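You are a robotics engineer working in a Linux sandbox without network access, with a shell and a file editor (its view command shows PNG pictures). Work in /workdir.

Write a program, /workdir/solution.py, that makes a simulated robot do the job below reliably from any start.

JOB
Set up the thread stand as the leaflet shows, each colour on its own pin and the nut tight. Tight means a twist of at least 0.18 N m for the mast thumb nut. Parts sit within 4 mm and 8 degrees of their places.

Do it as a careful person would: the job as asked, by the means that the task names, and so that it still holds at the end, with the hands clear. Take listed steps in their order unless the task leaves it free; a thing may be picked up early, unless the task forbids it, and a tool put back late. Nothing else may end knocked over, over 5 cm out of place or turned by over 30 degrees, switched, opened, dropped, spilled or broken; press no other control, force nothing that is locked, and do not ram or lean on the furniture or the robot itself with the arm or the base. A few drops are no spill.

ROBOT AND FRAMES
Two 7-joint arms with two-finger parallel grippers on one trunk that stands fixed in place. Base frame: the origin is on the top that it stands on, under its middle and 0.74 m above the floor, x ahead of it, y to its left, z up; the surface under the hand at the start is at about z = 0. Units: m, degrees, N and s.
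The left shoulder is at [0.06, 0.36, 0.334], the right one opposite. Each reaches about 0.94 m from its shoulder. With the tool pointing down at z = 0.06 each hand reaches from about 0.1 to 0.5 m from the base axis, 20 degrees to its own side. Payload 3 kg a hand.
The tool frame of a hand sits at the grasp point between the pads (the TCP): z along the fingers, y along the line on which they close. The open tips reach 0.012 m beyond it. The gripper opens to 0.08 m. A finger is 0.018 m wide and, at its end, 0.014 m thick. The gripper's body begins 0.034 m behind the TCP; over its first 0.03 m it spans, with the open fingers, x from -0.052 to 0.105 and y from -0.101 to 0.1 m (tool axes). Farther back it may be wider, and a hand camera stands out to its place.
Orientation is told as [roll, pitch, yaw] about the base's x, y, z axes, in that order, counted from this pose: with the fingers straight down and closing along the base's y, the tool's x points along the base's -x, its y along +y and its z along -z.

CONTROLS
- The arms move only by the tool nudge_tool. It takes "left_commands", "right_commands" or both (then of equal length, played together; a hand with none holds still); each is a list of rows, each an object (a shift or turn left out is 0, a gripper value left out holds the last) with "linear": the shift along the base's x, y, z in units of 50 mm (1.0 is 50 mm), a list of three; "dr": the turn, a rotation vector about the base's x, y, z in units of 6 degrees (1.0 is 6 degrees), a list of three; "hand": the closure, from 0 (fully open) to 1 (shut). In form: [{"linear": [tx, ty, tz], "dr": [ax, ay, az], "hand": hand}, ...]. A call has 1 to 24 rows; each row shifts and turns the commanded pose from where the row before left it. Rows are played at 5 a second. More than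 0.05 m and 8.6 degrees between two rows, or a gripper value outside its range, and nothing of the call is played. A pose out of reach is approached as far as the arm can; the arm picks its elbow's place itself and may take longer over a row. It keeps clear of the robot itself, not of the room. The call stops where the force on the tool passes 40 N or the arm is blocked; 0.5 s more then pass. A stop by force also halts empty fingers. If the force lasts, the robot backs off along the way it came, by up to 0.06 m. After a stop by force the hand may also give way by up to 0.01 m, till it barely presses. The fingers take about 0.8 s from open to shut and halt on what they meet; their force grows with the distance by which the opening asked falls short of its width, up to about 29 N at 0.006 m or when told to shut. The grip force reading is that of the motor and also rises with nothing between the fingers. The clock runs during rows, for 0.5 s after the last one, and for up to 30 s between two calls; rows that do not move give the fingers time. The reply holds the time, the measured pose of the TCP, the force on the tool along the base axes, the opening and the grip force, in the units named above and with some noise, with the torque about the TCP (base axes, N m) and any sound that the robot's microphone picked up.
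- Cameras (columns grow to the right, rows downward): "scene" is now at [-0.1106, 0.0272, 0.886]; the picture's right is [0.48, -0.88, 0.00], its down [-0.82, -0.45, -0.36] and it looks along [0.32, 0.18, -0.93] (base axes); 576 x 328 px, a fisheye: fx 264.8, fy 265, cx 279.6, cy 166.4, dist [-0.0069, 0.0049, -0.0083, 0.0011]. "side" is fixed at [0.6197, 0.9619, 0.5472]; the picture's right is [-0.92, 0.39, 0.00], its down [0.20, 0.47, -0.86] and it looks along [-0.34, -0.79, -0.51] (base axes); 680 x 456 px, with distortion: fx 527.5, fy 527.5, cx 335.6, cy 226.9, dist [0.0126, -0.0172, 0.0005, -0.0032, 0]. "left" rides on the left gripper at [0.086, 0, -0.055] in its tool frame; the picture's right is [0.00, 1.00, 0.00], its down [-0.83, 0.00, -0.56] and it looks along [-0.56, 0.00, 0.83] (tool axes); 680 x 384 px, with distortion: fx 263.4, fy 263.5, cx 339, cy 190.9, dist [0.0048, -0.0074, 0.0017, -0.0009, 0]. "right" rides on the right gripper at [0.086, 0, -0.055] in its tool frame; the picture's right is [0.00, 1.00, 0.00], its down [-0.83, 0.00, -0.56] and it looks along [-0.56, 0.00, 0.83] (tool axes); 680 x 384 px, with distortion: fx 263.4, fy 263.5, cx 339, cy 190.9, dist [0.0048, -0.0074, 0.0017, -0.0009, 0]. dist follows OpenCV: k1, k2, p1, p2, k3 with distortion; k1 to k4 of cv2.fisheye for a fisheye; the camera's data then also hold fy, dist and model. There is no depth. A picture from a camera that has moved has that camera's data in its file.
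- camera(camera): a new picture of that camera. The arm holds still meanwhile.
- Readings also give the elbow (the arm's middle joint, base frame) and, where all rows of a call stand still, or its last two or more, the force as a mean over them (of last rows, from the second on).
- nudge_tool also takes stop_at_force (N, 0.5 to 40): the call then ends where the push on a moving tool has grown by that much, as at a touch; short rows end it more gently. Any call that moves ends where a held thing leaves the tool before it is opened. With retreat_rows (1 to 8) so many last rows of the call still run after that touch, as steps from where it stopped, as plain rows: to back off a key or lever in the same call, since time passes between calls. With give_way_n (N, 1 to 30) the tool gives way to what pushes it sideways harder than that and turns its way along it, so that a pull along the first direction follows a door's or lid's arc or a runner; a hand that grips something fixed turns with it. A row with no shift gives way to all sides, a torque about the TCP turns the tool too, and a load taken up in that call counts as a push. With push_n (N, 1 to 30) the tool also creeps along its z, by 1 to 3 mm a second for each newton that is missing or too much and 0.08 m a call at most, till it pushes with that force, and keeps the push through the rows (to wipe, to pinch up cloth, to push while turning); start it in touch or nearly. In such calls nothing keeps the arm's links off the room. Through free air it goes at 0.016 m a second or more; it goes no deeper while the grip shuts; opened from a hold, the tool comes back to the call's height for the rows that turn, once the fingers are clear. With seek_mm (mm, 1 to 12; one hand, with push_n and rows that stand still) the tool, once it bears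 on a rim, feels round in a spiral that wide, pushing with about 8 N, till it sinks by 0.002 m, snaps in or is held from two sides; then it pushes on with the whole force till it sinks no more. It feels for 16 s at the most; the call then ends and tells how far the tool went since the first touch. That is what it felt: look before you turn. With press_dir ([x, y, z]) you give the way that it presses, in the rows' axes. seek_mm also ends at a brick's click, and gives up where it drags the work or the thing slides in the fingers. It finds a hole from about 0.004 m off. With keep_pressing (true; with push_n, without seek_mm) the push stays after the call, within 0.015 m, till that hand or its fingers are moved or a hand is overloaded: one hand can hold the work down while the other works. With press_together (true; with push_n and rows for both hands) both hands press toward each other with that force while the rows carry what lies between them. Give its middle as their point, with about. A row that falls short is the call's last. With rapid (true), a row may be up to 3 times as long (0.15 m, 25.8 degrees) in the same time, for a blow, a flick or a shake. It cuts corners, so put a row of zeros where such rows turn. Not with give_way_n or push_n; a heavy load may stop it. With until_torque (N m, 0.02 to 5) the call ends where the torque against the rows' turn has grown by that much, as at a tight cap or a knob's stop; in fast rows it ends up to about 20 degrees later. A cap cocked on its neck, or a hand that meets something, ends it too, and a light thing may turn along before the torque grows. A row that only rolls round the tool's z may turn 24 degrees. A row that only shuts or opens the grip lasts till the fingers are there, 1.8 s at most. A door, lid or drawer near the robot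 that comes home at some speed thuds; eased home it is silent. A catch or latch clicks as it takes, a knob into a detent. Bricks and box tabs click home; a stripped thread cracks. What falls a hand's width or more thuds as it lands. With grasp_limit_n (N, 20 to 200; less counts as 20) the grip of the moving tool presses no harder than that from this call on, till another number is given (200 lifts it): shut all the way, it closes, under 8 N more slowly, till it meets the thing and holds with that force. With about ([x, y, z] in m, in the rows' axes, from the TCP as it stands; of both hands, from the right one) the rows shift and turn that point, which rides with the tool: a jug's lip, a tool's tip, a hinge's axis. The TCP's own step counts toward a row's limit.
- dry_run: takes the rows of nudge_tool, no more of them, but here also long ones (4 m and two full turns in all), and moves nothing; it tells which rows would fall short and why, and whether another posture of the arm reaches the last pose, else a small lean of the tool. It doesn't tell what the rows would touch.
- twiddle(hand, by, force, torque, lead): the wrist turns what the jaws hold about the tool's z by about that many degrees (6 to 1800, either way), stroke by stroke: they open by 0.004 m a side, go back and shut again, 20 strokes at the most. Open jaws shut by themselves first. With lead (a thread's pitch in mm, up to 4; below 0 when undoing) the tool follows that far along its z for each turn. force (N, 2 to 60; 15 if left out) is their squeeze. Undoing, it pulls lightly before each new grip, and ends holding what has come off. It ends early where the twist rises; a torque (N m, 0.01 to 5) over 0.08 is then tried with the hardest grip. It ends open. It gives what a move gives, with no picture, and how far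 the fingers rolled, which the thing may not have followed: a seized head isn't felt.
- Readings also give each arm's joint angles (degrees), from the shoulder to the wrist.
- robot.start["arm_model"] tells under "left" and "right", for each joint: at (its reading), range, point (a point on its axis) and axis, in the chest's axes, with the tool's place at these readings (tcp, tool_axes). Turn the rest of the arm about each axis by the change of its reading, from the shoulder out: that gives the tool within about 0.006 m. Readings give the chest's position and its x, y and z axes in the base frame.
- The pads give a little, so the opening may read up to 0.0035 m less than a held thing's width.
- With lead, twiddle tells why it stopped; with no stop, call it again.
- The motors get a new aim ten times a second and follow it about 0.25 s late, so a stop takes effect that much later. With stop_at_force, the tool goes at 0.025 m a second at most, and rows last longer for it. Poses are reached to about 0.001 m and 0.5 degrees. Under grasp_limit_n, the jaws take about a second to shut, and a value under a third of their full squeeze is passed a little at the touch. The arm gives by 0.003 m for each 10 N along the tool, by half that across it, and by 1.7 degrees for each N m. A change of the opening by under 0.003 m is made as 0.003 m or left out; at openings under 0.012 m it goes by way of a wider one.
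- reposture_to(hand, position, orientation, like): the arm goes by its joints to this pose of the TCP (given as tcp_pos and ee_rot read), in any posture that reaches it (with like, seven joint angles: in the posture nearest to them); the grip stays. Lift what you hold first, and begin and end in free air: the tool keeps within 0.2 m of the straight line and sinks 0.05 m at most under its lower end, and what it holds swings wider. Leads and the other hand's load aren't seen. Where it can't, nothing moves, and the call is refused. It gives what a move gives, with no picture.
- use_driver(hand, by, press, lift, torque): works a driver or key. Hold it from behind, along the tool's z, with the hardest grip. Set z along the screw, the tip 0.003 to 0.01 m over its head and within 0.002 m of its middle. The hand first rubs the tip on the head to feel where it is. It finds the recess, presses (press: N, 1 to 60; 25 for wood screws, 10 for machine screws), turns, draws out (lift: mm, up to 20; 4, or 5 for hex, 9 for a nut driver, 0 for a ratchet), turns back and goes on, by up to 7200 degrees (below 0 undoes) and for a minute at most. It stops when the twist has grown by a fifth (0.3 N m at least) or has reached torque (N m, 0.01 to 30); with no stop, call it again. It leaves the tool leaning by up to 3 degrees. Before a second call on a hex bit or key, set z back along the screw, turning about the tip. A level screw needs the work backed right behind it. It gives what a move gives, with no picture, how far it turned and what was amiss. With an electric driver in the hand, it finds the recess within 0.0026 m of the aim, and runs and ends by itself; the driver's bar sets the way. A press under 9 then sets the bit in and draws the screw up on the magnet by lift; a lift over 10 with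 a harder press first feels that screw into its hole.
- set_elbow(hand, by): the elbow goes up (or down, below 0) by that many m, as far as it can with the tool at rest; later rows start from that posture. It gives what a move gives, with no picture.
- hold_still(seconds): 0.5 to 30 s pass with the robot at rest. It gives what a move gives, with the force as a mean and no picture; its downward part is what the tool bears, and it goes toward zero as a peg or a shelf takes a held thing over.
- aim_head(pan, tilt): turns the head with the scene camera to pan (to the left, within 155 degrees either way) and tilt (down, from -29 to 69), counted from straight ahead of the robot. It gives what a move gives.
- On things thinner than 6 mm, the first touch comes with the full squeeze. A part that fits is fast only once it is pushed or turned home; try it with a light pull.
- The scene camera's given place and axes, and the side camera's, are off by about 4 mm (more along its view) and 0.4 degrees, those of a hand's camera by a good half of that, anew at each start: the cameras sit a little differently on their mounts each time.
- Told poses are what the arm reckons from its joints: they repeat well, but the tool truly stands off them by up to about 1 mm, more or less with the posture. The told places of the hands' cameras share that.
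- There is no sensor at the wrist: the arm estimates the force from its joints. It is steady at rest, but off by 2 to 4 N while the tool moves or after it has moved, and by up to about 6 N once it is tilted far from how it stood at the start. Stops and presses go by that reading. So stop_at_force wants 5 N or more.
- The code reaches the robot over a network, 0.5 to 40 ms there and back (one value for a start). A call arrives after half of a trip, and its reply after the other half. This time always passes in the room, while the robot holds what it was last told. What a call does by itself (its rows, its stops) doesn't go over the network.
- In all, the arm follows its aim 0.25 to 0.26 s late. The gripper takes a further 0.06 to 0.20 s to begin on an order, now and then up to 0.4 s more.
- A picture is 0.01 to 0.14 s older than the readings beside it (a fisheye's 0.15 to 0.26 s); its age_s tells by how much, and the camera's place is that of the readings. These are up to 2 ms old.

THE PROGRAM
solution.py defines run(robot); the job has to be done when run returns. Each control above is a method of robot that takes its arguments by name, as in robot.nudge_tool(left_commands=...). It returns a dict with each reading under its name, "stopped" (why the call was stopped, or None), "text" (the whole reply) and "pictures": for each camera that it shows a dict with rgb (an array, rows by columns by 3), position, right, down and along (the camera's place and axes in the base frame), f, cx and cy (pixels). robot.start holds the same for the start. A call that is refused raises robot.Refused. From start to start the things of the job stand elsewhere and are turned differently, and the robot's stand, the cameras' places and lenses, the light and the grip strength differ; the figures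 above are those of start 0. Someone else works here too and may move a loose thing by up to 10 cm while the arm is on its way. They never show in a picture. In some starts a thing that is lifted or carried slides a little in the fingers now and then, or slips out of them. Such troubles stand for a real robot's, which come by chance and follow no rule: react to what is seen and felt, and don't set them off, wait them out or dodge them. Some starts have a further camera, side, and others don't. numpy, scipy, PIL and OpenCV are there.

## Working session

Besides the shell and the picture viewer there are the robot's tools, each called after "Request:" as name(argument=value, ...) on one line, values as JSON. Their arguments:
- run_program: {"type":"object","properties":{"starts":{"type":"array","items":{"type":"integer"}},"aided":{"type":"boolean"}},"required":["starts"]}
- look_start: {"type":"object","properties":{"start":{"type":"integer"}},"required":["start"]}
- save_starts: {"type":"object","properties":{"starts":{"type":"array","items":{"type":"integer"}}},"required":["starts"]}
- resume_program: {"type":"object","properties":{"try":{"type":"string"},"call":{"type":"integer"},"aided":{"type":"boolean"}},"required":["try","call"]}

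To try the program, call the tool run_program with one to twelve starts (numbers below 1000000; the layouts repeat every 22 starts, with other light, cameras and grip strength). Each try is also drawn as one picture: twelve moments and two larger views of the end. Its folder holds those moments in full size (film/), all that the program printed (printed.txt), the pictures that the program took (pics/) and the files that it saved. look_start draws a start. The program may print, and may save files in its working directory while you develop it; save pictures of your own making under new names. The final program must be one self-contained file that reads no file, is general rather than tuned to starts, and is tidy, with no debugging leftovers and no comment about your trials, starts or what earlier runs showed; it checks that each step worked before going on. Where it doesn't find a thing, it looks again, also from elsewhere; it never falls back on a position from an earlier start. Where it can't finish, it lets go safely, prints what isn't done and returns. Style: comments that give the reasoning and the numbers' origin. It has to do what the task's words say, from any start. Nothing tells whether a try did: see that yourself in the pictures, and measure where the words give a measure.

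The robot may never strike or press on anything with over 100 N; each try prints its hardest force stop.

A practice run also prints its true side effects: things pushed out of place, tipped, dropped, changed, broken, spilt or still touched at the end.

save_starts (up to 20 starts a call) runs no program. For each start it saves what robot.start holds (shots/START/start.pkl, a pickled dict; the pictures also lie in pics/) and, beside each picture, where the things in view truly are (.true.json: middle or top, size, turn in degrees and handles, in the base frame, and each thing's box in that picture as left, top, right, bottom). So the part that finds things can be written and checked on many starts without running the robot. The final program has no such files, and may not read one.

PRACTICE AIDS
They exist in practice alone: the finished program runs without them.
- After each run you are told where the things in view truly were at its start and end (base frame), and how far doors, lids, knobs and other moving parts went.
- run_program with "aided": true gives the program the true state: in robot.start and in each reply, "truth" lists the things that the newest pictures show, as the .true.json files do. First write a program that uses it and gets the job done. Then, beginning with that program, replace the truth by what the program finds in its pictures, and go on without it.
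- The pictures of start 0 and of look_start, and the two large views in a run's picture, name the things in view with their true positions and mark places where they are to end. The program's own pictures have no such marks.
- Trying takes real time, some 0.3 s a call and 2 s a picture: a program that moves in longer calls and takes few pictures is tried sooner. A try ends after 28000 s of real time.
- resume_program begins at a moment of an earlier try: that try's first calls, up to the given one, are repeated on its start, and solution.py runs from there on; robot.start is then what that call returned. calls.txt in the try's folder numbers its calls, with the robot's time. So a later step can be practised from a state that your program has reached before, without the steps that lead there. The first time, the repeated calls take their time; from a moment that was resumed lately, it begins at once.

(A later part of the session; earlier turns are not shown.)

```bash
cd /workdir/dev; cat src/5_arm.py src/6_room.py
```

```text
# ---------------------------------------------------------------------- arms

# Balls that wrap the links: (joint that carries it, x, y, z from the shoulder, radius), with all
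# joints at 0 and so the arm straight up. They follow the arm's published outline.
LINK_BALLS = np.array([
    (0, 0, 0, -.17, .06), (0, 0, -.02, -.09, .06), (0, 0, -.07, 0, .06), (1, 0, .07, 0, .06),
    (1, 0, 0, 0, .06), (1, 0, .025, .08, .06), (1, 0, 0, .15, .06), (2, 0, 0, .21, .058),
    (2, .035, .015, .265, .06), (2, .0825, .055, .316, .058), (3, .0825, -.055, .316, .058),
    (3, .0825, 0, .316, .058), (3, .035, -.015, .37, .06), (3, 0, 0, .42, .058),
    (4, 0, 0, .47, .058), (4, 0, .045, .52, .052), (4, 0, .08, .58, .04), (4, 0, .085, .64, .042),
    (4, 0, .075, .70, .056), (5, 0, .01, .70, .055), (5, -.045, 0, .70, .052),
    (5, -.088, 0, .665, .05), (5, -.088, 0, .715, .05)])
# The same for the flange and, roughly, the hand: (x, y, z, radius) in the tool's frame.
HAND_BALLS = np.array([
    (0, 0, -.135, .047), (0, .06, -.125, .034), (0, -.066, -.067, .04), (0, -.022, -.067, .04),
    (0, .022, -.067, .04), (0, .066, -.067, .04), (.086, 0, -.062, .022), (.055, 0, -.08, .015),
    (-.03, 0, -.065, .028), (0, -.045, -.01, .022), (0, .045, -.01, .022)])
RADII = np.r_[LINK_BALLS[:, 4], HAND_BALLS[:, 3]]
TRUNK, MOVING, WRIST, WRIST_CENTRE = slice(0, 8), slice(2, None), slice(17, None), 19  # of these balls
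LINKS = slice(7, len(LINK_BALLS) + 2)  # the hand itself is checked by the finer model below


def shell(low, high, spacing):
    """Points on a box: close together on the side of the fingers, wider apart on the others."""
    def grid(gap):
        lines = [np.linspace(a, b, int(np.ceil((b - a) / gap)) + 1) for a, b in zip(low, high)]
        return np.stack(np.meshgrid(*lines), axis=-1).reshape(-1, 3)

    fine, coarse = grid(spacing), grid(1.5 * spacing)
    walls = (coarse[:, :2] == low[:2]).any(axis=1) | (coarse[:, :2] == high[:2]).any(axis=1)
    return np.r_[fine[fine[:, 2] == high[2]], coarse[walls & (coarse[:, 2] < high[2])]]


# The palm, its hub, the rear block, the camera's strut and the camera, as felt against a pin, plus
# 2 mm. The points are too close for a pin to pass between.
BODY = np.r_[shell((-.022, -.102, -.095), (.022, .102, -.034), .007),
             shell((-.032, -.035, -.11), (.032, .035, -.05), .009),
             shell((-.054, -.022, -.095), (-.034, .022, -.043), .009),
             shell((.034, -.012, -.095), (.074, .012, -.068), .009),
             shell((.074, -.02, -.09), (.106, .02, -.053), .009)]


def hand_points(gap):
    finger = np.array([(x, gap / 2 + share * (0.0171 - 0.26 * z), z) for x in (-.0095, 0, .0095)
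                       for share in (0, 0.5, 1) for z in np.linspace(-0.034, 0.012, 7)])
    return np.r_[finger, finger * [1, -1, 1], BODY]


class Arm:
    """The kinematics of an arm. Postures are arrays (n, 7), with the same signs for both arms."""

    def __init__(self, model, chest):
        points, axes = carry(chest, np.array(model['point'])), unit(np.array(model['axis'])) @ chest[:3, :3].T
        self.set_axes(points, axes)
        links = self.links(-np.radians([model['at']]))[0]
        axes = np.einsum('jab,jb->ja', links[:, :3, :3], axes)
        self.signs = np.where(axes[:, 2] < -0.9, -1, 1)  # one arm counts its rolling joints the other way
        self.set_axes(carry(links, points[:, None])[:, 0], axes * self.signs[:, None])
        self.limits = np.sort(np.radians(model['range']) * self.signs[:, None], axis=1).T
        tool = pose(model['tcp'], turn(turn_of(np.array(model['tool_axes']).T)))
        self.tool = links[-1] @ chest @ tool
        self.shoulder = np.r_[self.points[0, :2], self.points[1, 2]]
        self.carriers = np.r_[LINK_BALLS[:, 0], np.full(len(HAND_BALLS), 6)].astype(int)
        self.centres = np.r_[LINK_BALLS[:, 1:4] + self.shoulder, carry(self.tool, HAND_BALLS[:, :3])]

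    def set_axes(self, points, axes):
        self.points, self.axes = points, axes
        self.screws = np.zeros((7, 4, 4))
        self.screws[:, :3, :3] = np.cross(np.eye(3), axes[:, None])
        self.screws[:, :3, 3] = np.cross(points, axes)

    def links(self, postures):
        angles = postures[..., None, None]
        links = np.eye(4) + np.sin(angles) * self.screws + (1 - np.cos(angles)) * (self.screws @ self.screws)
        for joint in range(1, 7):
            links[:, joint] = links[:, joint - 1] @ links[:, joint]
        return links

    def tools(self, postures):
        return self.links(postures)[:, -1] @ self.tool

    def balls(self, postures):
        return carry(self.links(postures)[:, self.carriers], self.centres[:, None])[:, :, 0]

    def solve(self, postures, goals, rounds=2, damping=1e-5):
        """Move to the goals by the least joint motion, as the robot's own controller does.

        Returns the postures and whether each got there with 3 degrees to spare at every joint.
        """
        for left in range(rounds, -1, -1):
            links = self.links(postures)
            tools = links[:, -1] @ self.tool
            error = np.c_[goals[..., :3, 3] - tools[:, :3, 3],
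                          turn_of(goals[..., :3, :3] @ tools[:, :3, :3].swapaxes(1, 2))]
            if left == 0:
                spare = np.minimum(postures - self.limits[0], self.limits[1] - postures).min(axis=1)
                return postures, (np.linalg.norm(error, axis=1) < 2 * MM) & (spare > 3 * DEG)
            axes = np.einsum('njab,jb->nja', links[..., :3, :3], self.axes)
            levers = tools[:, None, :3, 3] - carry(links, self.points[:, None])[:, :, 0]
            effect = np.concatenate([np.cross(axes, levers), axes], axis=2)
            step = (effect @ np.linalg.solve(effect.swapaxes(1, 2) @ effect + damping * np.eye(6), error[..., None]))[..., 0]
            step /= np.maximum(1, abs(step).max(axis=1, keepdims=True) / 0.5)
            postures = np.clip(postures + step, *self.limits)

    def postures_for(self, goals):
        """Postures that reach the goals, with the elbow up or swung aside, and the goal of each."""
        wrists = goals[:, :3, 3] - 0.2 * goals[:, :3, 2] - self.shoulder
        bearing, far = np.arctan2(wrists[:, 1], wrists[:, 0]), np.hypot(wrists[:, 0], wrists[:, 1])
        seeds = []
        for swing in np.array([0, -35, 35, -70, 70]) * DEG:
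            seed = np.tile(np.radians([0, 0, 0, 0, 0, 60, 0.0]), (len(goals), 1))
            seed[:, 0], seed[:, 1], seed[:, 2], seed[:, 3] = bearing - swing, 2 * far - 0.7, swing, 3.3 - 2.4 * far
            seed = np.clip(seed, *self.limits)
            swung = self.tools(seed)[:, :3, :3].swapaxes(1, 2) @ goals[:, :3, :3]
            roll = np.arctan2(swung[:, 1, 0] - swung[:, 0, 1], swung[:, 0, 0] + swung[:, 1, 1])
            middle = self.limits[:, 6].mean()
            seed[:, 6] = (roll - middle + np.pi) % (2 * np.pi) - np.pi + middle
            seeds.append(np.clip(seed, *self.limits))
        which = np.tile(np.arange(len(goals)), len(seeds))
        postures, reached = self.solve(np.concatenate(seeds), goals[which], rounds=16, damping=1e-3)
        return postures[reached], which[reached]

    def strain(self, postures):
        """A cost: an elbow swung aside, a joint near its end, a stretched arm."""
        spare = np.minimum(postures - self.limits[0], self.limits[1] - postures)
        return (0.5 * postures[:, 2] ** 2 + 0.3 * postures[:, 4] ** 2 + ramp(spare, 20 * DEG, 0).sum(axis=1)
                + 2 * ramp(postures[:, 3], 75 * DEG, 35 * DEG))


# ----------------------------------------------------------------- workplace

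FAR = 3.0
TABLE_TOP = box([-FAR, -FAR, -1], [FAR, FAR, 0])
# Until the mast has been found, all of this space counts as taken: up to the mast's top on the
# table, the leaflet and the wall behind it, the shelf overhead, and the racking on the right.
UNSEEN = np.array([box([0.2, -FAR, 0], [FAR, FAR, 0.23]), box([0, -FAR, 0], [FAR, FAR, 0.13]),
                   box([0.6, -FAR, 0], [FAR, FAR, 0.26]), box([0.7, -FAR, 0], [FAR, FAR, FAR]),
                   box([0.275, -FAR, 0.71], [FAR, FAR, FAR]), box([0.275, 0.44, 0.645], [FAR, FAR, FAR]),
                   box([-FAR, -FAR, 0], [0.37, -0.66, FAR])])
# The workplace's furniture, measured from the foot of the mast's rest, which is built into it.
BOARD = (-0.275, 0.033, -0.078, 0.17)
FURNITURE = np.array([
    box([-0.121, -0.30, 0], [0.18, -0.099, 0.082]),  # the bin of cloths, with its round corner
    box([-0.141, -0.30, 0], [0, -0.119, 0.082]),
    frustum(0.021, 0, 0.021, 0.082, (-0.121, -0.119)),
    box([-0.284, -0.305, 0], [-0.14, -0.147, 0.029]),  # the dish with the pressing cloth
    placed(box([-0.003, 0.08, -0.1], [0.3, 0.53, 0.325]), pose([0.06, 0, 0], about_y(30 * DEG))),  # the leaflet
    box([0.25, -FAR, 0], [FAR, FAR, FAR]),  # the wall
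    box([-0.16, -FAR, 0.71], [FAR, FAR, FAR]),  # the shelf, and the brackets at its ends
    box([-0.16, 0.90, 0.645], [FAR, 0.95, FAR]), box([-0.16, -0.65, 0.645], [FAR, -0.60, FAR])])
# The cloths heap over the rims of bin and dish. They are soft, but they blind a camera.
CLOTHS = np.array([box([-0.13, -0.29, 0], [0.17, -0.11, 0.16]), box([-0.275, -0.29, 0], [-0.15, -0.122, 0.05])])

# Anything loose may have been moved since it was last seen, so the hands cross above all of it.
LOOSE_TOP = BOARD_TOP + CONE.height
LOOSE = box([-FAR, -FAR, -1], [FAR, FAR, LOOSE_TOP])
SNUG, ROOMY = 2.5 * MM, 20 * MM  # the least room for the hand: going straight up or down, and across
# About how near the controller lets the balls come: to their own arm's trunk, to the other arm's
# trunk, to the rest of that arm, and to the robot's body.
MARGINS = (32 * MM, 10 * MM, 35 * MM, 28 * MM)
WRIST_BERTH = 0.25  # and it keeps a wrist's centre this far from the other shoulder's


def room_left(points, solids, radii=0.0, most=0.05):
    """For each set of points (n, m, 3), its distance from the solids, up to the most that matters."""
    result = np.full(len(points), most)
    for index, cloud in enumerate(points):
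        middle = (cloud.min(axis=0) + cloud.max(axis=0)) / 2
        size = np.sqrt(((cloud - middle) ** 2).sum(axis=1).max()) + np.max(radii) + most
        near = solids[plane_distances(middle[None], solids)[0].max(axis=1) < size]
        if len(near):
            planes = near.swapaxes(0, 1).reshape(-1, 4).astype(np.float32)
            gaps = (planes[:, :3] @ cloud.T.astype(np.float32) + planes[:, 3:]).reshape(SIDES + 2, len(near), -1)
            result[index] = min(most, (gaps.max(axis=0).min(axis=0) - radii).min())
    return result


def ball_gaps(balls, radii, others, other_radii):
    apart = np.linalg.norm(balls[:, :, None] - others[:, None], axis=-1)
    return (apart - radii[:, None] - other_radii).min(axis=(1, 2))


class World:
    """What stands where, and what room that leaves the arms."""

    def __init__(self, start):
        chest = pose(start['chest position'], np.array(start['chest axes']).T)
        self.arms = {hand: Arm(start['arm_model'][hand], chest) for hand in HANDS}
        self.parts, self.rest, self.screens, self.lost = [], None, [], {}
        self.fixtures, self.floors, self.cloths = NO_SOLIDS, TABLE_TOP[None], NO_SOLIDS
        self.margins = np.array(MARGINS)
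        # The robot's still parts: the post of its head, which leans back, and the arms' feet.
        post = pose([-0.03, 0, 0.05], about_y(-9 * DEG))
        self.body = [frustum(0.05, 0, 0.05, 0.09, (-0.03, 0)), placed(frustum(0.025, 0, 0.025, 0.95), post),
                     box([-0.16, -0.07, 0.03], [-0.03, 0.07, 0.09]), box([-0.25, -0.08, 0.82], [-0.06, 0.08, 1])]
        for arm in self.arms.values():
            foot = pose([*arm.shoulder[:2], 0])
            self.body += [placed(frustum(0.078, 0, 0.06, 0.14), foot),
                          placed(box([-0.155, -0.095, 0], [-0.02, 0.095, 0.07]), foot)]
        self.body = np.array(self.body)

    def furnish(self, mast):
        foot = pose([*mast.pose[:2, 3], 0])
        self.rest = Part(RACK, shifted(foot, UP * BOARD_TOP))
        self.screens = [self.rest, Part(BIN, shifted(foot, [0.02, -0.2, 0]))]
        racking = box([-FAR, -FAR, 0], [foot[0, 3] - 0.12, min(-0.66, foot[1, 3] - 0.30), FAR])
        self.fixtures = np.r_[placed(FURNITURE, foot), self.rest.solids(), [racking]]
        board = box([BOARD[0], BOARD[2], -1], [BOARD[1], BOARD[3], BOARD_TOP])
        self.floors, self.cloths = np.array([TABLE_TOP, placed(board, foot)]), placed(CLOTHS, foot)

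    def forget(self, part):
        self.parts.remove(part)
        self.lost[part.shape] = part

    def obstacles(self, without=None):
        return np.r_[self.fixtures if self.rest else UNSEEN, solids_of([part for part in self.parts if part is not without])]

    def levels(self, point, reach=0.015):
        """The heights on which a loose part may rest, within reach of a point."""
        spots = np.r_[Shape.corners(reach, reach, 4 * MM, point[:2]), [[*point[:2], 4 * MM]]]
        plate = solids_of([part for part in self.parts if part.shape is BASE])
        on_plate, on_board, levels = inside(spots, plate), inside(spots, self.floors[1:]), set()
        if on_plate.any():
            tops = [part.pose[2, 3] + part.shape.height for part in self.parts
                    if part.shape is not MAST and part.pose[2, 3] > 0.012 and inside(part.pose[None, :3, 3] * [1, 1, 0], plate)]
            levels |= {PLATE_TOP * MM} | {np.mean([top for top in tops if abs(top - other) < 5 * MM]) - SAG for other in tops}
        if on_board.any():
            levels.add(BOARD_TOP)
        if not (on_plate | on_board).all():  # the left board isn't mapped; it begins beyond the base
            levels |= {0} if self.rest and point[1] < self.rest.pose[1, 3] + 0.36 else {0, BOARD_TOP, SLAT_TOP}
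        return np.array(sorted(levels)) + SAG

    def self_room(self, hand, postures, idle):
        """The room to spare to each part of the robot; idle is the other arm's posture."""
        balls, others = self.arms[hand].balls(postures), self.arms[other_hand(hand)].balls(idle[None])
        off_shoulder = np.linalg.norm(balls[:, WRIST_CENTRE] - self.arms[other_hand(hand)].shoulder, axis=1) - WRIST_BERTH
        return np.array([ball_gaps(balls[:, WRIST], RADII[WRIST], balls[:, TRUNK], RADII[TRUNK]),
                         np.minimum(ball_gaps(balls[:, MOVING], RADII[MOVING], others[:, TRUNK], RADII[TRUNK]), off_shoulder),
                         ball_gaps(balls[:, MOVING], RADII[MOVING], others[:, TRUNK.stop:], RADII[TRUNK.stop:]),
                         room_left(balls[:, LINKS.start:], self.body, RADII[LINKS.start:], 0.08)]) - self.margins[:, None]

    def shun(self, hand, postures, idle):
        """The controller has kept the arm from these postures: widen the margin that is tightest there."""
        rooms = self.self_room(hand, postures, idle).min(axis=1)
        if rooms.min() < 0.03:
            self.margins[rooms.argmin()] += max(0, rooms.min()) + 3 * MM


def other_hand(hand):
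    return HANDS[hand == 'left']


# --------------------------------------------------------------------- paths

STEP = 0.03  # a row's length in free air, for 0.15 m/s
# The most that each joint turns in one move by the joints: over so little, the robot goes straight.
STRIDE = np.radians([30, 30, 30, 30, 45, 45, 90])


def leg(start, end, step=STEP):
    swing = np.linalg.norm(turn_of(end[:3, :3] @ start[:3, :3].T))
    count = int(np.ceil(max(distance(start, end) / step, swing / (7.5 * DEG), 1)))
    return np.array([between(start, end, share) for share in np.arange(1, count + 1) / count])


def strides(start, end, share=1.0):
    count = int(np.ceil(abs((end - start) / STRIDE).max() / share + 1e-6))
    return np.linspace(start, end, count + 1)[1:]


def at_height(frame, z):
    return shifted(frame, UP * (z - frame[2, 3]))


# A pose that the tool might take. It comes down to it along slant, whose z is 1.
Option = namedtuple('Option', 'cost tool slant')


def station(option, cloud, level):
    """The pose on the way to an option at which the cloud is clear of the level and of all that might be loose."""
    rise = max(level, LOOSE_TOP) + ROOMY + 2 * MM - carry(option.tool, cloud)[:, 2].min()
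    return shifted(option.tool, option.slant * max(0, rise))


class Planner:
    """Plans for one hand while the other arm stands still."""

    def __init__(self, world, hand, idle, without=None):
        self.world, self.hand, self.idle = world, hand, idle
        self.arm, self.solids = world.arms[hand], world.obstacles(without)

    def room(self, postures):
        """The room to spare round the links."""
        outer = room_left(self.arm.balls(postures)[:, LINKS], np.r_[self.solids, self.world.floors], RADII[LINKS])
        return np.minimum(outer - 5 * MM, self.world.self_room(self.hand, postures, self.idle).min(axis=0))

    def stances(self, options, cloud, level):
        """The ways to hold one of the options, coming down to it from its station.

        Each is (cost, the option's index, the posture at the station); the cheapest come first.
        """
        if not options:
            return []
        tools = np.array([option.tool for option in options])
        tops = np.array([station(option, cloud, level) for option in options])
        postures, which = self.arm.postures_for(tools)
        cost, room = np.array([option.cost for option in options])[which] + self.arm.strain(postures), np.ones(len(which))
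        for share in (0, 0.25, 0.5, 0.75, 1):
            keep = np.argsort(np.where(room > 0, cost, np.inf))[:min(40 if share else 200, (room > 0).sum())]
            if len(keep) == 0:
                return []
            which, cost = which[keep], cost[keep]
            postures, reached = self.arm.solve(postures[keep], (tools + share * (tops - tools))[which], rounds=3)
            room = np.where(reached, np.minimum(room[keep], self.room(postures)), -1)
        cost += 2 * ramp(room, 0.02, 0)
        return [(cost[k], which[k], postures[k]) for k in np.argsort(cost) if room[k] > 0]

    def follow(self, posture, poses, least=0.0):
        """The posture after the tool has gone through the poses, or None if the arm can't follow."""
        for goal in poses:
            after, reached = self.arm.solve(posture[None], goal, rounds=3)
            if not reached[0] or abs(after - posture).max() > 25 * DEG or self.room(after)[0] < least:
                return None
            posture = after[0]
        return posture

    def way_out(self, posture, tool, cloud):
        """The posture and pose straight above these where the hand has room to cross, or the most it can get."""
        least = min(0.0, self.room(posture[None])[0] - 2 * MM)
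        snug = min(SNUG, room_left(carry(tool[None], cloud), self.solids)[0] - MM)
        best = self.crossing_room(posture[None], cloud)[0], posture, tool
        while best[0] < 0 and tool[2, 3] < 0.45:
            tool = shifted(tool, UP * 0.015)
            posture = self.follow(posture, [tool], least)
            if posture is None or room_left(carry(tool[None], cloud), self.solids)[0] < snug:
                break
            room = self.crossing_room(posture[None], cloud)[0]
            if room > best[0] + MM:
                best = room, posture, tool
        return best[1:]

    def crossing_room(self, postures, cloud):
        """The room to spare, with the hand ROOMY from everything and its fingers below the level."""
        tools = self.arm.tools(postures)
        hand = room_left(carry(tools, cloud[::3]), np.r_[self.solids, LOOSE[None]]) - ROOMY
        return np.where(tools[:, 2, 2] < -0.2, np.minimum(self.room(postures), hand), -1)

    def route(self, start, goal, cloud):
        """Postures a stride apart that lead to the goal, or None. The straight way is tried first,
        and then ways over postures that are scattered about it, ever more widely."""
        ends = np.array([start, goal])
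        lacking = np.minimum(self.crossing_room(ends, cloud) - 2 * MM, 0)

        def free(postures):  # an end that lacks room may be left, as long as the room grows
            excuse = (lacking * ramp(cdist(postures / STRIDE, ends / STRIDE), 1.5, 0)).min(axis=1)
            return self.crossing_room(postures, cloud) >= excuse

        chance = np.random.default_rng()
        for spread in (0, 0.5, 1.0, 1.5):
            nodes = start + chance.random((250 if spread else 0, 1)) * (goal - start)
            nodes = np.clip(nodes + spread * STRIDE * chance.normal(size=nodes.shape), *self.arm.limits + [[0.1], [-0.1]])
            nodes = np.r_[ends, nodes[free(nodes)]] if spread else ends
            lengths, checked = cdist(nodes / STRIDE, nodes / STRIDE) ** 1.5 + 1, set()
            for _ in range(60):
                before = dijkstra(lengths, indices=1, return_predecessors=True)[1]
                if before[0] < 0:
                    break
                hops = [(0, before[0])]
                while hops[-1][1] != 1:
                    hops.append((hops[-1][1], before[hops[-1][1]]))
                for a, b in set(hops) - checked:
                    checked.add((a, b))
                    if not free(strides(nodes[a], nodes[b], 0.1)).all():
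                        lengths[a, b] = lengths[b, a] = 0
                if all(lengths[hop] for hop in hops):
                    return np.concatenate([strides(nodes[a], nodes[b]) for a, b in hops])
        return None
```

```bash
cd /workdir/dev; cat src/7_grips.py src/8_rig.py
```

```text
# ----------------------------------------------------------- grips and seats

# Where the fingers take a part: (height of the TCP on its axis, width there, cost), in mm.
# Deep grips come first, since they leave room for a part to slide.
GRIPS = {PAD: [(14, 58, 0)], HOLDER: [(37, 36, 0), (46, 34, 1.5), (52, 33, 3)],
         CONE: [(92, 49, 0), (117, 29, 1), (70, 54, 1.5)], MAST: [(191, 10, 0), (150, 14, 1)],
         ARM: [(8, 20, 0), (12, 20, 1)], SPACER: [(14.5, 24, 0)], NUT: [(15.5, 25, 0)]}
LYING_GRIPS = {HOLDER: [(28, 38, 0)], MAST: [(160, 14, 0), (135, 14, 1)], SPACER: [(9, 24, 0)], NUT: [(11.5, 25, 0)]}
SPINS = {MAST: 4, ARM: 2}  # a square part is taken across its flats; a round one from any side
LEANS = (0, 10, -10, 20, -20, 32, -32, 45, -45, 60, -60, 75, -75, 90, -90, 110, -110, 135, -135)
TIPS = {shape: (0, 10, -10, 20, -20) for shape in (HOLDER, SPACER, NUT)}  # these topple only beyond 38 degrees


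class Seat:
    """Where a part belongs, in the frame of what carries it (mm).

    entry is the height over the seat at which the part meets its pin or hole,
    lead how far it has to go on to be surely threaded, and drop how far it may
    slide by itself if the hand can't follow. play is the miss that still enters.
    """

    def __init__(self, name, shape, carrier, place, entry, lead, drop, play, degrees=0):
        self.name, self.shape, self.carrier, self.part = name, shape, carrier, None
        self.local = pose(np.array(place) * MM, about_z(degrees * DEG))
        self.entry, self.lead, self.drop, self.play = np.array([entry, lead, drop, play]) * MM


def leaflet():
    """The seats in the leaflet's steps. Seen from the FRONT label, the cones are black and white
    in front and green and khaki behind; the lower arm serves black and khaki."""
    pins = {'black': (-1, 1), 'white': (-1, -1), 'green': (1, 1), 'khaki': (1, -1)}
    pins = {colour: np.array(side) * PIN_PITCH for colour, side in pins.items()}
    on_pad = PLATE_TOP + 10
    return [
        [Seat(f'pad for {colour}', PAD, BASE, [*pin, PLATE_TOP], PIN_TOP - PLATE_TOP, 7, 48, 2.5)
         for colour, pin in pins.items()],
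        [Seat(f'holder for {colour}', HOLDER, BASE, [*pin, on_pad], PIN_TOP - on_pad, 7, 12, 1.8)
         for colour, pin in pins.items()],
        [Seat('mast', MAST, BASE, [0, 0, PLATE_TOP], 46 - PLATE_TOP, 8, 0, 2.5, degrees=45)],
        [Seat(colour, CONE, BASE, [*pin, on_pad], PIN_TOP - on_pad, 40, 0, 5) for colour, pin in pins.items()],
        [Seat('lower guide arm', ARM, MAST, [0, 0, 176], 44, 24, 12, 2.5, degrees=90)],
        [Seat('spacer', SPACER, MAST, [0, 0, 182], 38, 24, 6, 2.5)],
        [Seat('upper guide arm', ARM, MAST, [0, 0, 200], 20, 18, 0, 2.5)],
        [Seat('nut', NUT, MAST, [0, 0, 206], 14, 5, 0, 1.4)]]


def spins(count):
    return [pose(axes=about_z(2 * np.pi * index / count)) for index in range(count)]


def grips(part):
    """For each grip: its cost, the tool's pose in the part's frame, the part's width there,
    and the tool poses that take the part so."""
    upright = tilt(part.pose) < 40 * DEG
    table = GRIPS[part.shape] if upright else LYING_GRIPS.get(part.shape, GRIPS[part.shape])
    holds = [(cost + abs(abs(lean) - (0 if upright else 45)) / 15,
              pose(UP * height * MM, about_y(lean * DEG) @ TOOL_DOWN), width * MM)
             for height, width, cost in table for lean in LEANS if abs(lean) <= 60 or not upright]
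    return [(cost, hold, width, [part.pose @ spin @ hold for spin in spins(SPINS.get(part.shape, 36))])
            for cost, hold, width in sorted(holds, key=lambda grip: grip[0])]


def any_grips(part):
    """The same for a small part that is only to be moved: by its sides or by its ends, however it
    lies. The fingertips have to reach below its middle."""
    holds, along = [], np.arctan2(*part.pose[1::-1, 0 if part.shape is ARM else 2])
    for lean in LEANS[:9]:
        for yaw in (quarter + askew for quarter in range(0, 360, 90) for askew in (0, 12, -12)):
            for back in np.array([0, 5, 9]) * MM:
                axes = about_z(along + yaw * DEG) @ about_y(lean * DEG) @ TOOL_DOWN
                tool = pose(part.middle - back * axes[:, 2], axes)
                hold = inverse(part.pose) @ tool
                width = np.ptp(part.shape.bulk @ hold[:3, 1])
                if width < 0.062:
                    holds.append((abs(lean) / 15 + back / (5 * MM) + bool(yaw % 90), hold, width, [tool]))
    return sorted(holds, key=lambda grip: grip[0])


def centred(shape, hold):
    """The hold after the jaws have shut: they draw the part to their middle. A round part is
    counted as turned so that they close along its y."""
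    if shape not in SPINS:
        hold = pose(axes=about_z(np.arctan2(hold[0, 1], hold[1, 1]))) @ hold
    if abs(hold[2, 1]) > 0.5:  # held by its ends
        return shifted(hold, UP * (shape.height / 2 - hold[2, 3]))
    return shifted(hold, -hold[:3, 1] * (hold[:2, 1] @ hold[:2, 3]))


def standing_poses(spot):
    return [pose(spot) @ spin for spin in spins(12)]


def lying_poses(part, spot):
    """The part at the spot as it lies now, facing any way."""
    lying = shifted(part.pose, -np.r_[part.middle[:2], lowest(part)])
    return [frame @ lying for frame in standing_poses(spot)]


def opening(width):
    return min(0.08, width + 0.011)


def usable(tool):
    """The fingers point downward, and close about level."""
    return tool[2, 2] < -np.cos(65 * DEG) and abs(tool[2, 1]) < np.sin(22 * DEG)


def hand_options(world, tools, gap, solids, rise_by=0.0, floor=0.0, most_lift=6 * MM, aslant=False):
    """Those tool poses that leave the hand room, down to them from straight above or, if that is
    allowed, along the fingers. A pose is raised as far as the table asks, and by up to rise_by
    for other things."""
    cloud, options = hand_points(gap), []
    for tool in filter(usable, tools):
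        points = carry(tool, cloud)
        lift = max(0, 2 * MM - min(room_left(points[None], world.floors)[0], points[:, 2].min() - floor))
        if lift > most_lift + rise_by:
            continue
        cost, rise = np.inf, 0
        for extra in np.arange(lift, max(lift, rise_by) + MM / 2, 2 * MM):
            if extra / (30 * MM) > cost:
                break
            room = room_left((points + UP * extra)[None], solids)[0]
            if room > SNUG:
                cost, rise = min((cost, rise), (3 * ramp(room, 7 * MM, SNUG) + extra / (30 * MM), extra))
        cost += 2.5 * inside(points[::8], world.cloths).any()
        slants = [(0, UP), (1, tool[:3, 2] / tool[2, 2])][:1 + (aslant and tool[2, 2] > -np.cos(8 * DEG))]
        for more, slant in slants if cost < np.inf else ():
            room = room_left(points + UP * rise + np.array([0.015, 0.04, 0.08])[:, None, None] * slant, solids).min()
            if room > SNUG:
                options.append(Option(cost + more + 2 * ramp(room, 12 * MM, SNUG) + lift / (3 * MM),
                                      shifted(tool, UP * rise), slant))
    return options


def pick_options(world, part, tools, width):
    on_slats = part.shape is ARM and lowest(part) > SLAT_TOP - 3 * MM
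    lying_mast = part.shape is MAST and tilt(part.pose) > 40 * DEG  # the fingertips' corners will do for it
    return hand_options(world, tools, opening(width), world.obstacles(), floor=max(0, lowest(part) - 7 * MM * on_slats),
                        most_lift=(12 if lying_mast else 6) * MM, aslant=part.shape is not MAST or lying_mast)


def place_options(world, part, goals, hold, width, drop, tips=(0,)):
    """Tool poses that put the part, held so, at one of the goal poses; or tipped by one of some
    angles, from which it falls square by itself."""
    options, solids = [], world.obstacles(part)
    for tip in tips:
        tipped = pose(axes=turn(hold[:3, 1] * tip * DEG))
        tipped = shifted(tipped, -UP * carry(tipped, part.shape.bulk)[:, 2].min() * (tip != 0))
        found = hand_options(world, [goal @ tipped @ hold for goal in goals], opening(width), solids, rise_by=drop)
        options += [option._replace(cost=option.cost + abs(tip) / 8) for option in found]
    return options


# --------------------------------------------------------------------- moves

TOUCH = 7  # N; the force reading is off by up to 4 N in motion
LENS, GAZE = np.array([0.086, 0, -0.055]), unit(np.array([-0.56, 0, 0.83]))  # of a hand camera


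class Mishap(Exception):
    """A step didn't go as planned; it may be tried again."""


def viewpoint(target, away, yaw=0, pitch=0):
    """The tool pose whose camera looks at the target; at a pitch of 34 degrees it looks straight down."""
    axes = about_z(yaw * DEG) @ about_y(pitch * DEG) @ TOOL_DOWN
    return pose(np.array(target) - axes @ (LENS + away * GAZE), axes)


def rows_along(poses):
    shifts = np.diff(poses[:, :3, 3], axis=0) / 0.05
    turns = turn_of(poses[1:, :3, :3] @ poses[:-1, :3, :3].swapaxes(1, 2)) / (6 * DEG)
    return [{'linear': shift, 'dr': swing} for shift, swing in zip(shifts.tolist(), turns.tolist())]


class Rig:
    """The robot. One hand works at a time, while the other is parked."""

    def __init__(self, robot):
        self.robot, self.readings = robot, robot.start
        self.world = World(robot.start)
        self.cameras = {hand: Camera() for hand in HANDS}
        self.hand, self.parked = None, {}
        self.load = None  # the part in the hand
        self.grasp, self.hold = None, None  # the tool's pose in its frame: when it was taken, and now

    @property
    def tool(self):
        axes = Rotation.from_euler('xyz', self.readings[f'{self.hand}_ee_rot'], degrees=True).as_matrix()
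        return pose(self.readings[f'{self.hand}_tcp_pos'], axes @ TOOL_DOWN)

    @property
    def gap(self):
        return self.readings[f'{self.hand}_finger_gap']

    @property
    def cloud(self):
        """The points of the hand and its load, in the tool's frame."""
        points = hand_points(self.gap)
        return np.r_[points, carry(inverse(self.hold), self.load.shape.bulk)] if self.load else points

    def posture(self, hand):
        return np.radians(self.readings[f'{hand}_joint angles']) * self.world.arms[hand].signs

    def planner(self):
        return Planner(self.world, self.hand, self.posture(other_hand(self.hand)), self.load)

    def shun(self, postures):
        self.world.shun(self.hand, postures, self.posture(other_hand(self.hand)))

    def call(self, control, **arguments):
        """Use a control of the robot; returns why it was stopped, or None."""
        try:
            self.readings = getattr(self.robot, control)(**arguments)
        except self.robot.Refused as refusal:
            if 'like' in arguments:
                self.shun(strides(self.posture(self.hand), np.radians(arguments['like']) * self.world.arms[self.hand].signs, 0.2))
            raise Mishap(f'{control} was refused: {refusal}') from refusal
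        if self.load:
            self.load.pose = self.tool @ inverse(self.hold)
        return self.readings['stopped']

    def nudge(self, rows, **options):
        return self.act('nudge_tool', **{f'{self.hand}_commands': rows}, **options)

    def act(self, control, **arguments):
        """The same, and see that the load is still there."""
        stopped = self.call(control, **arguments)
        if self.load and stopped:
            self.call('hold_still', seconds=1.2)  # jaws that have lost their load need this long to shut
        if self.load and self.gap < 4 * MM:
            part, self.load = self.load, None
            self.world.forget(part)
            raise Mishap(f'the {part.shape.name} has slipped out of the fingers')
        return stopped

    def move(self, poses, **options):
        """Go through the poses and let the arm settle. The rows are counted from the measured
        pose, which takes out what friction has left of the last move."""
        for first in range(0, len(poses), 20):
            path = np.r_[[self.tool], leg(self.tool, poses[first], 0.045), poses[first + 1:first + 20]]
            stopped = self.nudge(rows_along(path)[:22] + [{}] * 2, **options)
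            if stopped:
                return stopped
            if distance(self.tool, path[-1]) > 8 * MM:
                self.shun(self.posture(self.hand)[None])
                raise Mishap(f'the {self.hand} arm fell short')
        return None

    def go_straight(self, goal):
        stopped = distance(self.tool, goal) > 3 * MM and self.move(leg(self.tool, goal))
        if stopped:
            raise Mishap(f'the {self.hand} arm was stopped: {stopped}')

    def feel_to(self, goal, step=0.03, force=TOUCH):
        """Go straight and slowly, up to a touch; shorter steps touch more gently. True if it got there."""
        return not self.move(leg(self.tool, goal, step), stop_at_force=force)

    def set_gap(self, gap):
        if abs(gap - self.gap) > 2 * MM:
            self.nudge([{'hand': float(np.clip(1 - gap / 0.08, 0, 1))}, {}, {}])

    def release(self, gap):
        self.load = None
        self.set_gap(gap)

    def cross(self, postures):
        arm = self.world.arms[self.hand]
        for posture, tool in zip(postures, arm.tools(postures)):
            angles = Rotation.from_matrix(tool[:3, :3] @ TOOL_DOWN).as_euler('xyz', degrees=True)
            stopped = self.act('reposture_to', hand=self.hand, position=tool[:3, 3].tolist(),
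                               orientation=angles.tolist(), like=np.degrees(posture * arm.signs).tolist())
            if stopped:
                raise Mishap(f'the {self.hand} arm was stopped: {stopped}')

    def within_reach(self, goal):
        rows = rows_along(np.r_[[self.tool], leg(self.tool, goal)])
        return 'fall short' not in self.robot.dry_run(**{f'{self.hand}_commands': rows})['text']

    def approach(self, options, level=0.0, extra_cost=None):
        """Go to the station of the best of these options, and return its pose."""
        for _ in range(3):  # where the controller has kept the arm from a way, another is planned
            margins = self.world.margins.copy()
            try:
                return self.try_approach(options, level, extra_cost)
            except Mishap:
                if (margins == self.world.margins).all():
                    raise
        raise Mishap(f'the {self.hand} arm is kept from going there')

    def try_approach(self, options, level, extra_cost):
        planner, cloud = self.planner(), self.cloud
        extra_cost = extra_cost or (lambda posture: 0.1 * abs(posture - self.posture(self.hand)).sum())
        stances = sorted(planner.stances(options, cloud, level), key=lambda way: way[0] + extra_cost(way[2]))
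        for _, index, posture in stances[:6]:
            goal, top = options[index].tool, station(options[index], cloud, level)
            here, high = planner.way_out(self.posture(self.hand), self.tool, cloud)
            route = planner.route(here, planner.way_out(posture, top, cloud)[0], cloud)
            if route is not None:
                self.go_straight(high)
                self.cross(route)
                self.go_straight(top)
                if distance(top, goal) < MM or self.within_reach(goal):
                    return goal
        raise Mishap(f'the {self.hand} arm finds no way there')

    def go_to_any(self, tools):
        """Go to the first of these poses in free air that can be reached."""
        solids = np.r_[self.world.obstacles(self.load), LOOSE[None]]
        free = np.flatnonzero(room_left(carry(np.array(tools), self.cloud), solids) > ROOMY)
        self.approach([Option(0.4 * rank, tools[index], UP) for rank, index in enumerate(free)])

    def park(self):
        side = 1 if self.hand == 'left' else -1
        self.go_to_any([pose([x, side * y, z], TOOL_DOWN) for z in (0.3, 0.34) for x in (0.38, 0.44) for y in (0.5, 0.45)])
        self.parked[self.hand] = self.posture(self.hand)

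    def use(self, hand):
        if hand != self.hand:
            self.hand = other_hand(hand)
            self.park()
            self.hand = hand

    def look(self):
        picture = self.robot.camera(camera=self.hand)['pictures'][self.hand]
        return View(picture, self.cameras[self.hand], self.tool, self.gap)
```

```bash
cd /workdir/dev; cat src/9a_watch.py
```

```text
# ------------------------------------------------------------- keeping watch

# In the order in which they are searched for: what is tall hides what is low.
COUNTS = {BASE: 1, MAST: 1, CONE: 4, HOLDER: 4, ARM: 2, PAD: 4, NUT: 1, SPACER: 1}
GONE = 0.3  # a part that the picture supports less than this is not where it was
STRIPS = {'right': (-0.42, -0.22, -0.02), 'left': (0.08, 0.3, 0.52)}  # y of the overview's pictures
# The threads, on a cone's shoulder: brightness against the table, and blue against green.
THREADS = {'black': (0.19, 1.05), 'green': (0.29, 0.61), 'khaki': (0.66, 0.71), 'white': (0.9, 1.0)}
SHOULDER = Shape.circle(18.5, 101.6, count=24)[0]
# How far a part may be from where it is thought to be: in the jaws (tool's axes), the mast in its
# socket, and a part on its pin.
IN_HAND = [1.5 * MM, MM, 1.5 * MM, 0.5 * DEG, 2 * DEG, DEG]
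IN_SOCKET = [1.5 * MM, 1.5 * MM, 0.7 * MM, 0.7 * DEG, 0.7 * DEG, 2 * DEG]
SLIDES = [(0, 0), (0, 4), (4, 0), (-4, 0), (0, -4), (0, 8), (0, 14), (0, 20), (0, 27), (0, 34)]  # mm along x and z
ON_PIN = [1.5 * MM, 1.5 * MM, 4 * MM, DEG, DEG, 4 * DEG]


def around(point, reach):
    return point[0] - reach, point[0] + reach, point[1] - reach, point[1] + reach


def thread_misfit(cone, colour):
    level, blue = np.median(cone.tints, axis=0) if cone.tints else THREADS[colour]
    return (np.log(level / THREADS[colour][0]) / 0.3) ** 2 + ((blue - THREADS[colour][1]) / 0.08) ** 2


class Watch(Rig):
    """Finds the parts, and keeps track of them."""

    def __init__(self, robot):
        super().__init__(robot)
        self.steps = leaflet()
        self.seats = [seat for step in self.steps for seat in step]
        self.overviews = 0

    def known(self, shape):
        return [part for part in self.world.parts if part.shape is shape]

    def loose(self, shape):
        return [part for part in self.known(shape) if all(seat.part is not part for seat in self.seats)]

    def carrier(self, seat):
        return self.known(seat.carrier)[0]

    def place_of(self, seat):
        return self.carrier(seat).pose @ seat.local

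    def in_view(self, part):
        """What may hide a part; a load is among each picture's own screens."""
        return [other for other in self.world.parts + self.world.screens if other is not part and other is not self.load]

    def carry_along(self, moved, before):
        """What sits on the base moves with it, and the mast with all that it carries."""
        change = moved.pose @ inverse(before)
        for seat in self.seats:
            if seat.part not in (None, moved) and (moved.shape is BASE or MAST in (seat.shape, seat.carrier)):
                seat.part.pose = change @ seat.part.pose

    def views_from(self, stations):
        """A picture from each list of alternative tool poses, as far as the arm gets there."""
        views = []
        for tools in stations:
            try:
                self.go_to_any(tools)
                views.append(self.look())
            except Mishap as mishap:
                print(f'A picture is left out: {mishap}')
        return views

    def overview(self, hand, pitch):
        """Pictures of this hand's half of the table, from other places each time."""
        dx, dy = 0.05 * np.sin(2.4 * self.overviews), 0.06 * np.sin(1.3 * self.overviews)
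        x = 0.5 - 0.18 * pitch / 20 + dx
        self.use(hand)
        self.set_gap(0.08)
        strips = sorted(STRIPS[hand], key=lambda y: abs(y - self.tool[1, 3]))
        return self.views_from([[viewpoint((x + ahead, share * y + dy, 0), 0.41 - pitch * MM + higher, pitch=pitch)
                                 for share in (1, 0.85) for ahead in (0, 0.05) for higher in (0, 0.03)]
                                for y in strips])

    def overviews_by_both(self):
        """Steeply down, which shows the flat parts best; and aslant, for the tall ones."""
        views = [self.overview(hand, pitch) for hand in (self.hand, other_hand(self.hand)) for pitch in (20, 0)]
        self.overviews += 1
        return views[0] + views[2], views[1] + views[3]

    def views_round(self, point, away):
        """Two pictures of a spot, with the hand turned far apart."""
        return self.views_from([[viewpoint(point, away + more, side * yaw) for more in (0, 0.05, 0.1)
                                 for yaw in (60, 80, 40, 20)] for side in (1, -1)])

    def find(self, shape, views, area=TABLE):
        """Add those parts of a shape that are missing, as far as the pictures show them."""
        count, others, found = COUNTS[shape] - len(self.known(shape)), self.in_view(None), []
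        if shape in (CONE, ARM):  # these are laid out on the left: those pictures first, to save time
            views = sorted(views, key=lambda view: view.camera is not self.cameras['left'])
        # The mast is first sought in its rest, and a leaning part only near where one was lost.
        for tilts in filter(None, [(0,), self.world.rest and FALLEN.get(shape), area != TABLE and LEANING.get(shape)]):
            doubt = shape is NUT and tilts is FALLEN[NUT]  # from afar, a nut on its side passes for a standing one
            if count and (doubt or sum(part.score > SURE for part in found) < count):
                found = distinct(found + search(shape, count, views, others, self.world, area, tilts))[:count]
        if found and shape in self.world.lost:
            found[0].tints = self.world.lost.pop(shape).tints
        for part in found:  # seen from afar, a part may seem to be sunk into the table
            sunk = min(0, room_left(carry(part.pose[None], part.shape.bulk), self.world.floors)[0])
            part.pose = shifted(part.pose, -UP * sunk)
        self.world.parts += found
        for view in views if shape is CONE else []:
            self.note_threads(view)

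    def note_threads(self, view):
        for cone in self.loose(CONE):
            spots = carry(cone.pose, SHOULDER)
            spots = spots[view.sees(spots, solids_of(self.world.parts))]
            if len(spots) > 8 and tilt(cone.pose) < 20 * DEG:
                rgb = np.median(view.colours(spots), axis=0) + 1
                cone.tints.append((rgb.mean() / view.light, rgb[2] / rgb[1]))

    def calibrate(self, views):
        """Fit a camera's offset on its mount, together with the base that its pictures show."""
        base = self.known(BASE)[0]
        if views:
            fit(base, views, self.in_view(base), LEVEL, (8, 6, 4, 3, 2, 2),
                prior=at_height(levelled(base.pose), 0), camera=views[0].camera)

    def survey(self):
        """Find the base and calibrate on it; find the mast, which tells where the furniture is;
        calibrate from nearer by; and find the rest."""
        for self.hand in HANDS:  # a hand may start close to the wall or low over the mast
            self.feel_to(pose([min(self.tool[0, 3], 0.5), self.tool[1, 3], 0.29], self.tool[:3, :3]))
        self.use(other_hand(self.hand))
        down, aslant = [], []
        while not self.known(MAST):
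            if self.overviews == 3:
                raise Unfinished('the base or the mast was not found')
            down, aslant = self.overviews_by_both()
            self.find(BASE, down + aslant)
            if self.known(BASE):
                for camera in self.cameras.values():
                    self.calibrate([view for view in down + aslant if view.camera is camera])
                self.find(MAST, aslant + down)
        self.world.furnish(self.known(MAST)[0])
        for hand in (self.hand, other_hand(self.hand)):
            self.use(hand)
            near = self.views_round(self.known(BASE)[0].middle, 0.25)
            for view in near:
                self.watch(view)
            self.calibrate(near + [view for view in down + aslant if view.camera is self.cameras[hand]])
        for _ in range(2):
            for shape in COUNTS:
                self.find(shape, down + aslant)
            if len(self.world.parts) == sum(COUNTS.values()) or self.overviews > 1:
                break
            down, aslant = self.overviews_by_both()

    def hunt(self, shape, wanted):
        """Look for a part where it was lost; and all over the table, if fewer are at hand than are wanted."""
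        if shape in self.world.lost:
            spot = self.world.lost[shape].middle * [1, 1, 0]
            spot[0] = np.clip(spot[0], 0.2, 0.5)
            self.use('left' if spot[1] > 0 else 'right')
            self.set_gap(0.08)
            above = [viewpoint(spot + [ahead, 0, 0], away, pitch=34) for away in (0.33, 0.38) for ahead in (0, 0.05)]
            self.find(shape, self.views_from([above]) + self.views_round(spot, 0.3), around(spot, 0.2))
        for _ in range(2):
            if len(self.loose(shape)) < wanted:
                down, aslant = self.overviews_by_both()
                self.find(shape, down + aslant)
        if len(self.loose(shape)) < wanted:
            raise Unfinished(f'a {shape.name} was not found')

    def watch(self, view):
        """Follow those loose things in the picture that someone has moved."""
        for part in [part for shape in COUNTS for part in self.loose(shape) if part is not self.load]:
            if distance(part.pose, view.pose) > 0.42:
                continue
            others = self.in_view(part)
            score, shown = best_fit(Part(part.shape, part.pose), [view], others, [(part.pose, LEVEL, 0)], (5, 3, 2), 1.3)
            if shown > 0.5 and score < GONE + 0.1:
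                for again in search(part.shape, 1, [view], others, self.world, around(part.middle, 0.13)):
                    if again.score > max(0.5, score + 0.25):
                        before, part.pose = part.pose, again.pose
                        if part.shape is BASE:
                            self.carry_along(part, before)
        self.note_threads(view)

    def track(self, seat, views):
        """Fit the base to close pictures; and for a seat on the mast, which has play in its socket,
        also the mast or the topmost guide arm, which hides it."""
        marks = [(self.known(BASE)[0], LEVEL)]
        if seat.carrier is MAST:
            below = self.seats[:self.seats.index(seat)]
            marks.append(([other.part for other in below if other.shape in (MAST, ARM)][-1], IN_SOCKET))
        for part, spread in marks:
            before = part.pose
            score, shown = best_fit(part, views, self.in_view(part), [(before, spread, 0)], (8, 5, 3, 2, 2), 1.5)
            if score < GONE or shown < 0.25:
                part.pose = before
                if shown > 0.3 * len(views) and part is marks[-1][0]:
                    raise Mishap(f'the {part.shape.name} is not where it was')
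            self.carry_along(part, before)

    def look_at_load(self):
        """A picture, from which the load's place in the jaws is measured: it may have slid."""
        view, tool = self.look(), self.tool
        # The foam pads squash; the fingers' own pads give 1.4 mm on them.
        part = Part(PAD.squeezed(self.gap + 1.4 * MM) if self.load.shape is PAD else self.load.shape, None)
        slides = [pose(np.array([x, 0, z]) * MM, about_y(angle * DEG))
                  for angle in (0, 8, -8, 16, -16) for x, z in SLIDES]
        holds = [self.grasp, self.hold] + [self.grasp @ inverse(slide) for slide in slides[1:]]
        trials = [(tool @ inverse(hold), (tool[:3, :3], IN_HAND), 0.05 * (index == 0)) for index, hold in enumerate(holds)]
        self.load.score, _ = best_fit(part, [view], [], trials, (8, 5, 3, 2, 2), slack=1.5, enough=SURE)
        if part.score < GONE:
            raise Mishap(f'the {part.shape.name} is not seen in the jaws')
        self.load.pose, self.hold = part.pose, inverse(part.pose) @ tool
        view.screens = np.r_[view.screens, part.solids()]
        return view

    def sits(self, seat, views):
        """Fit the seat's part, at any height on its pin. True if it is home."""
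        part, place = seat.part, self.place_of(seat)
        trials = [(shifted(place, UP * height), ON_PIN, 0.1 * (height == 0))
                  for height in np.arange(0, seat.entry, 5 * MM)]
        score, _ = best_fit(part, views, self.in_view(part), trials, (6, 4, 3, 2), 1.5, enough=SURE)
        if score < GONE or distance(part.pose, place) > 4 * MM:
            return False
        part.pose = place
        return True
```

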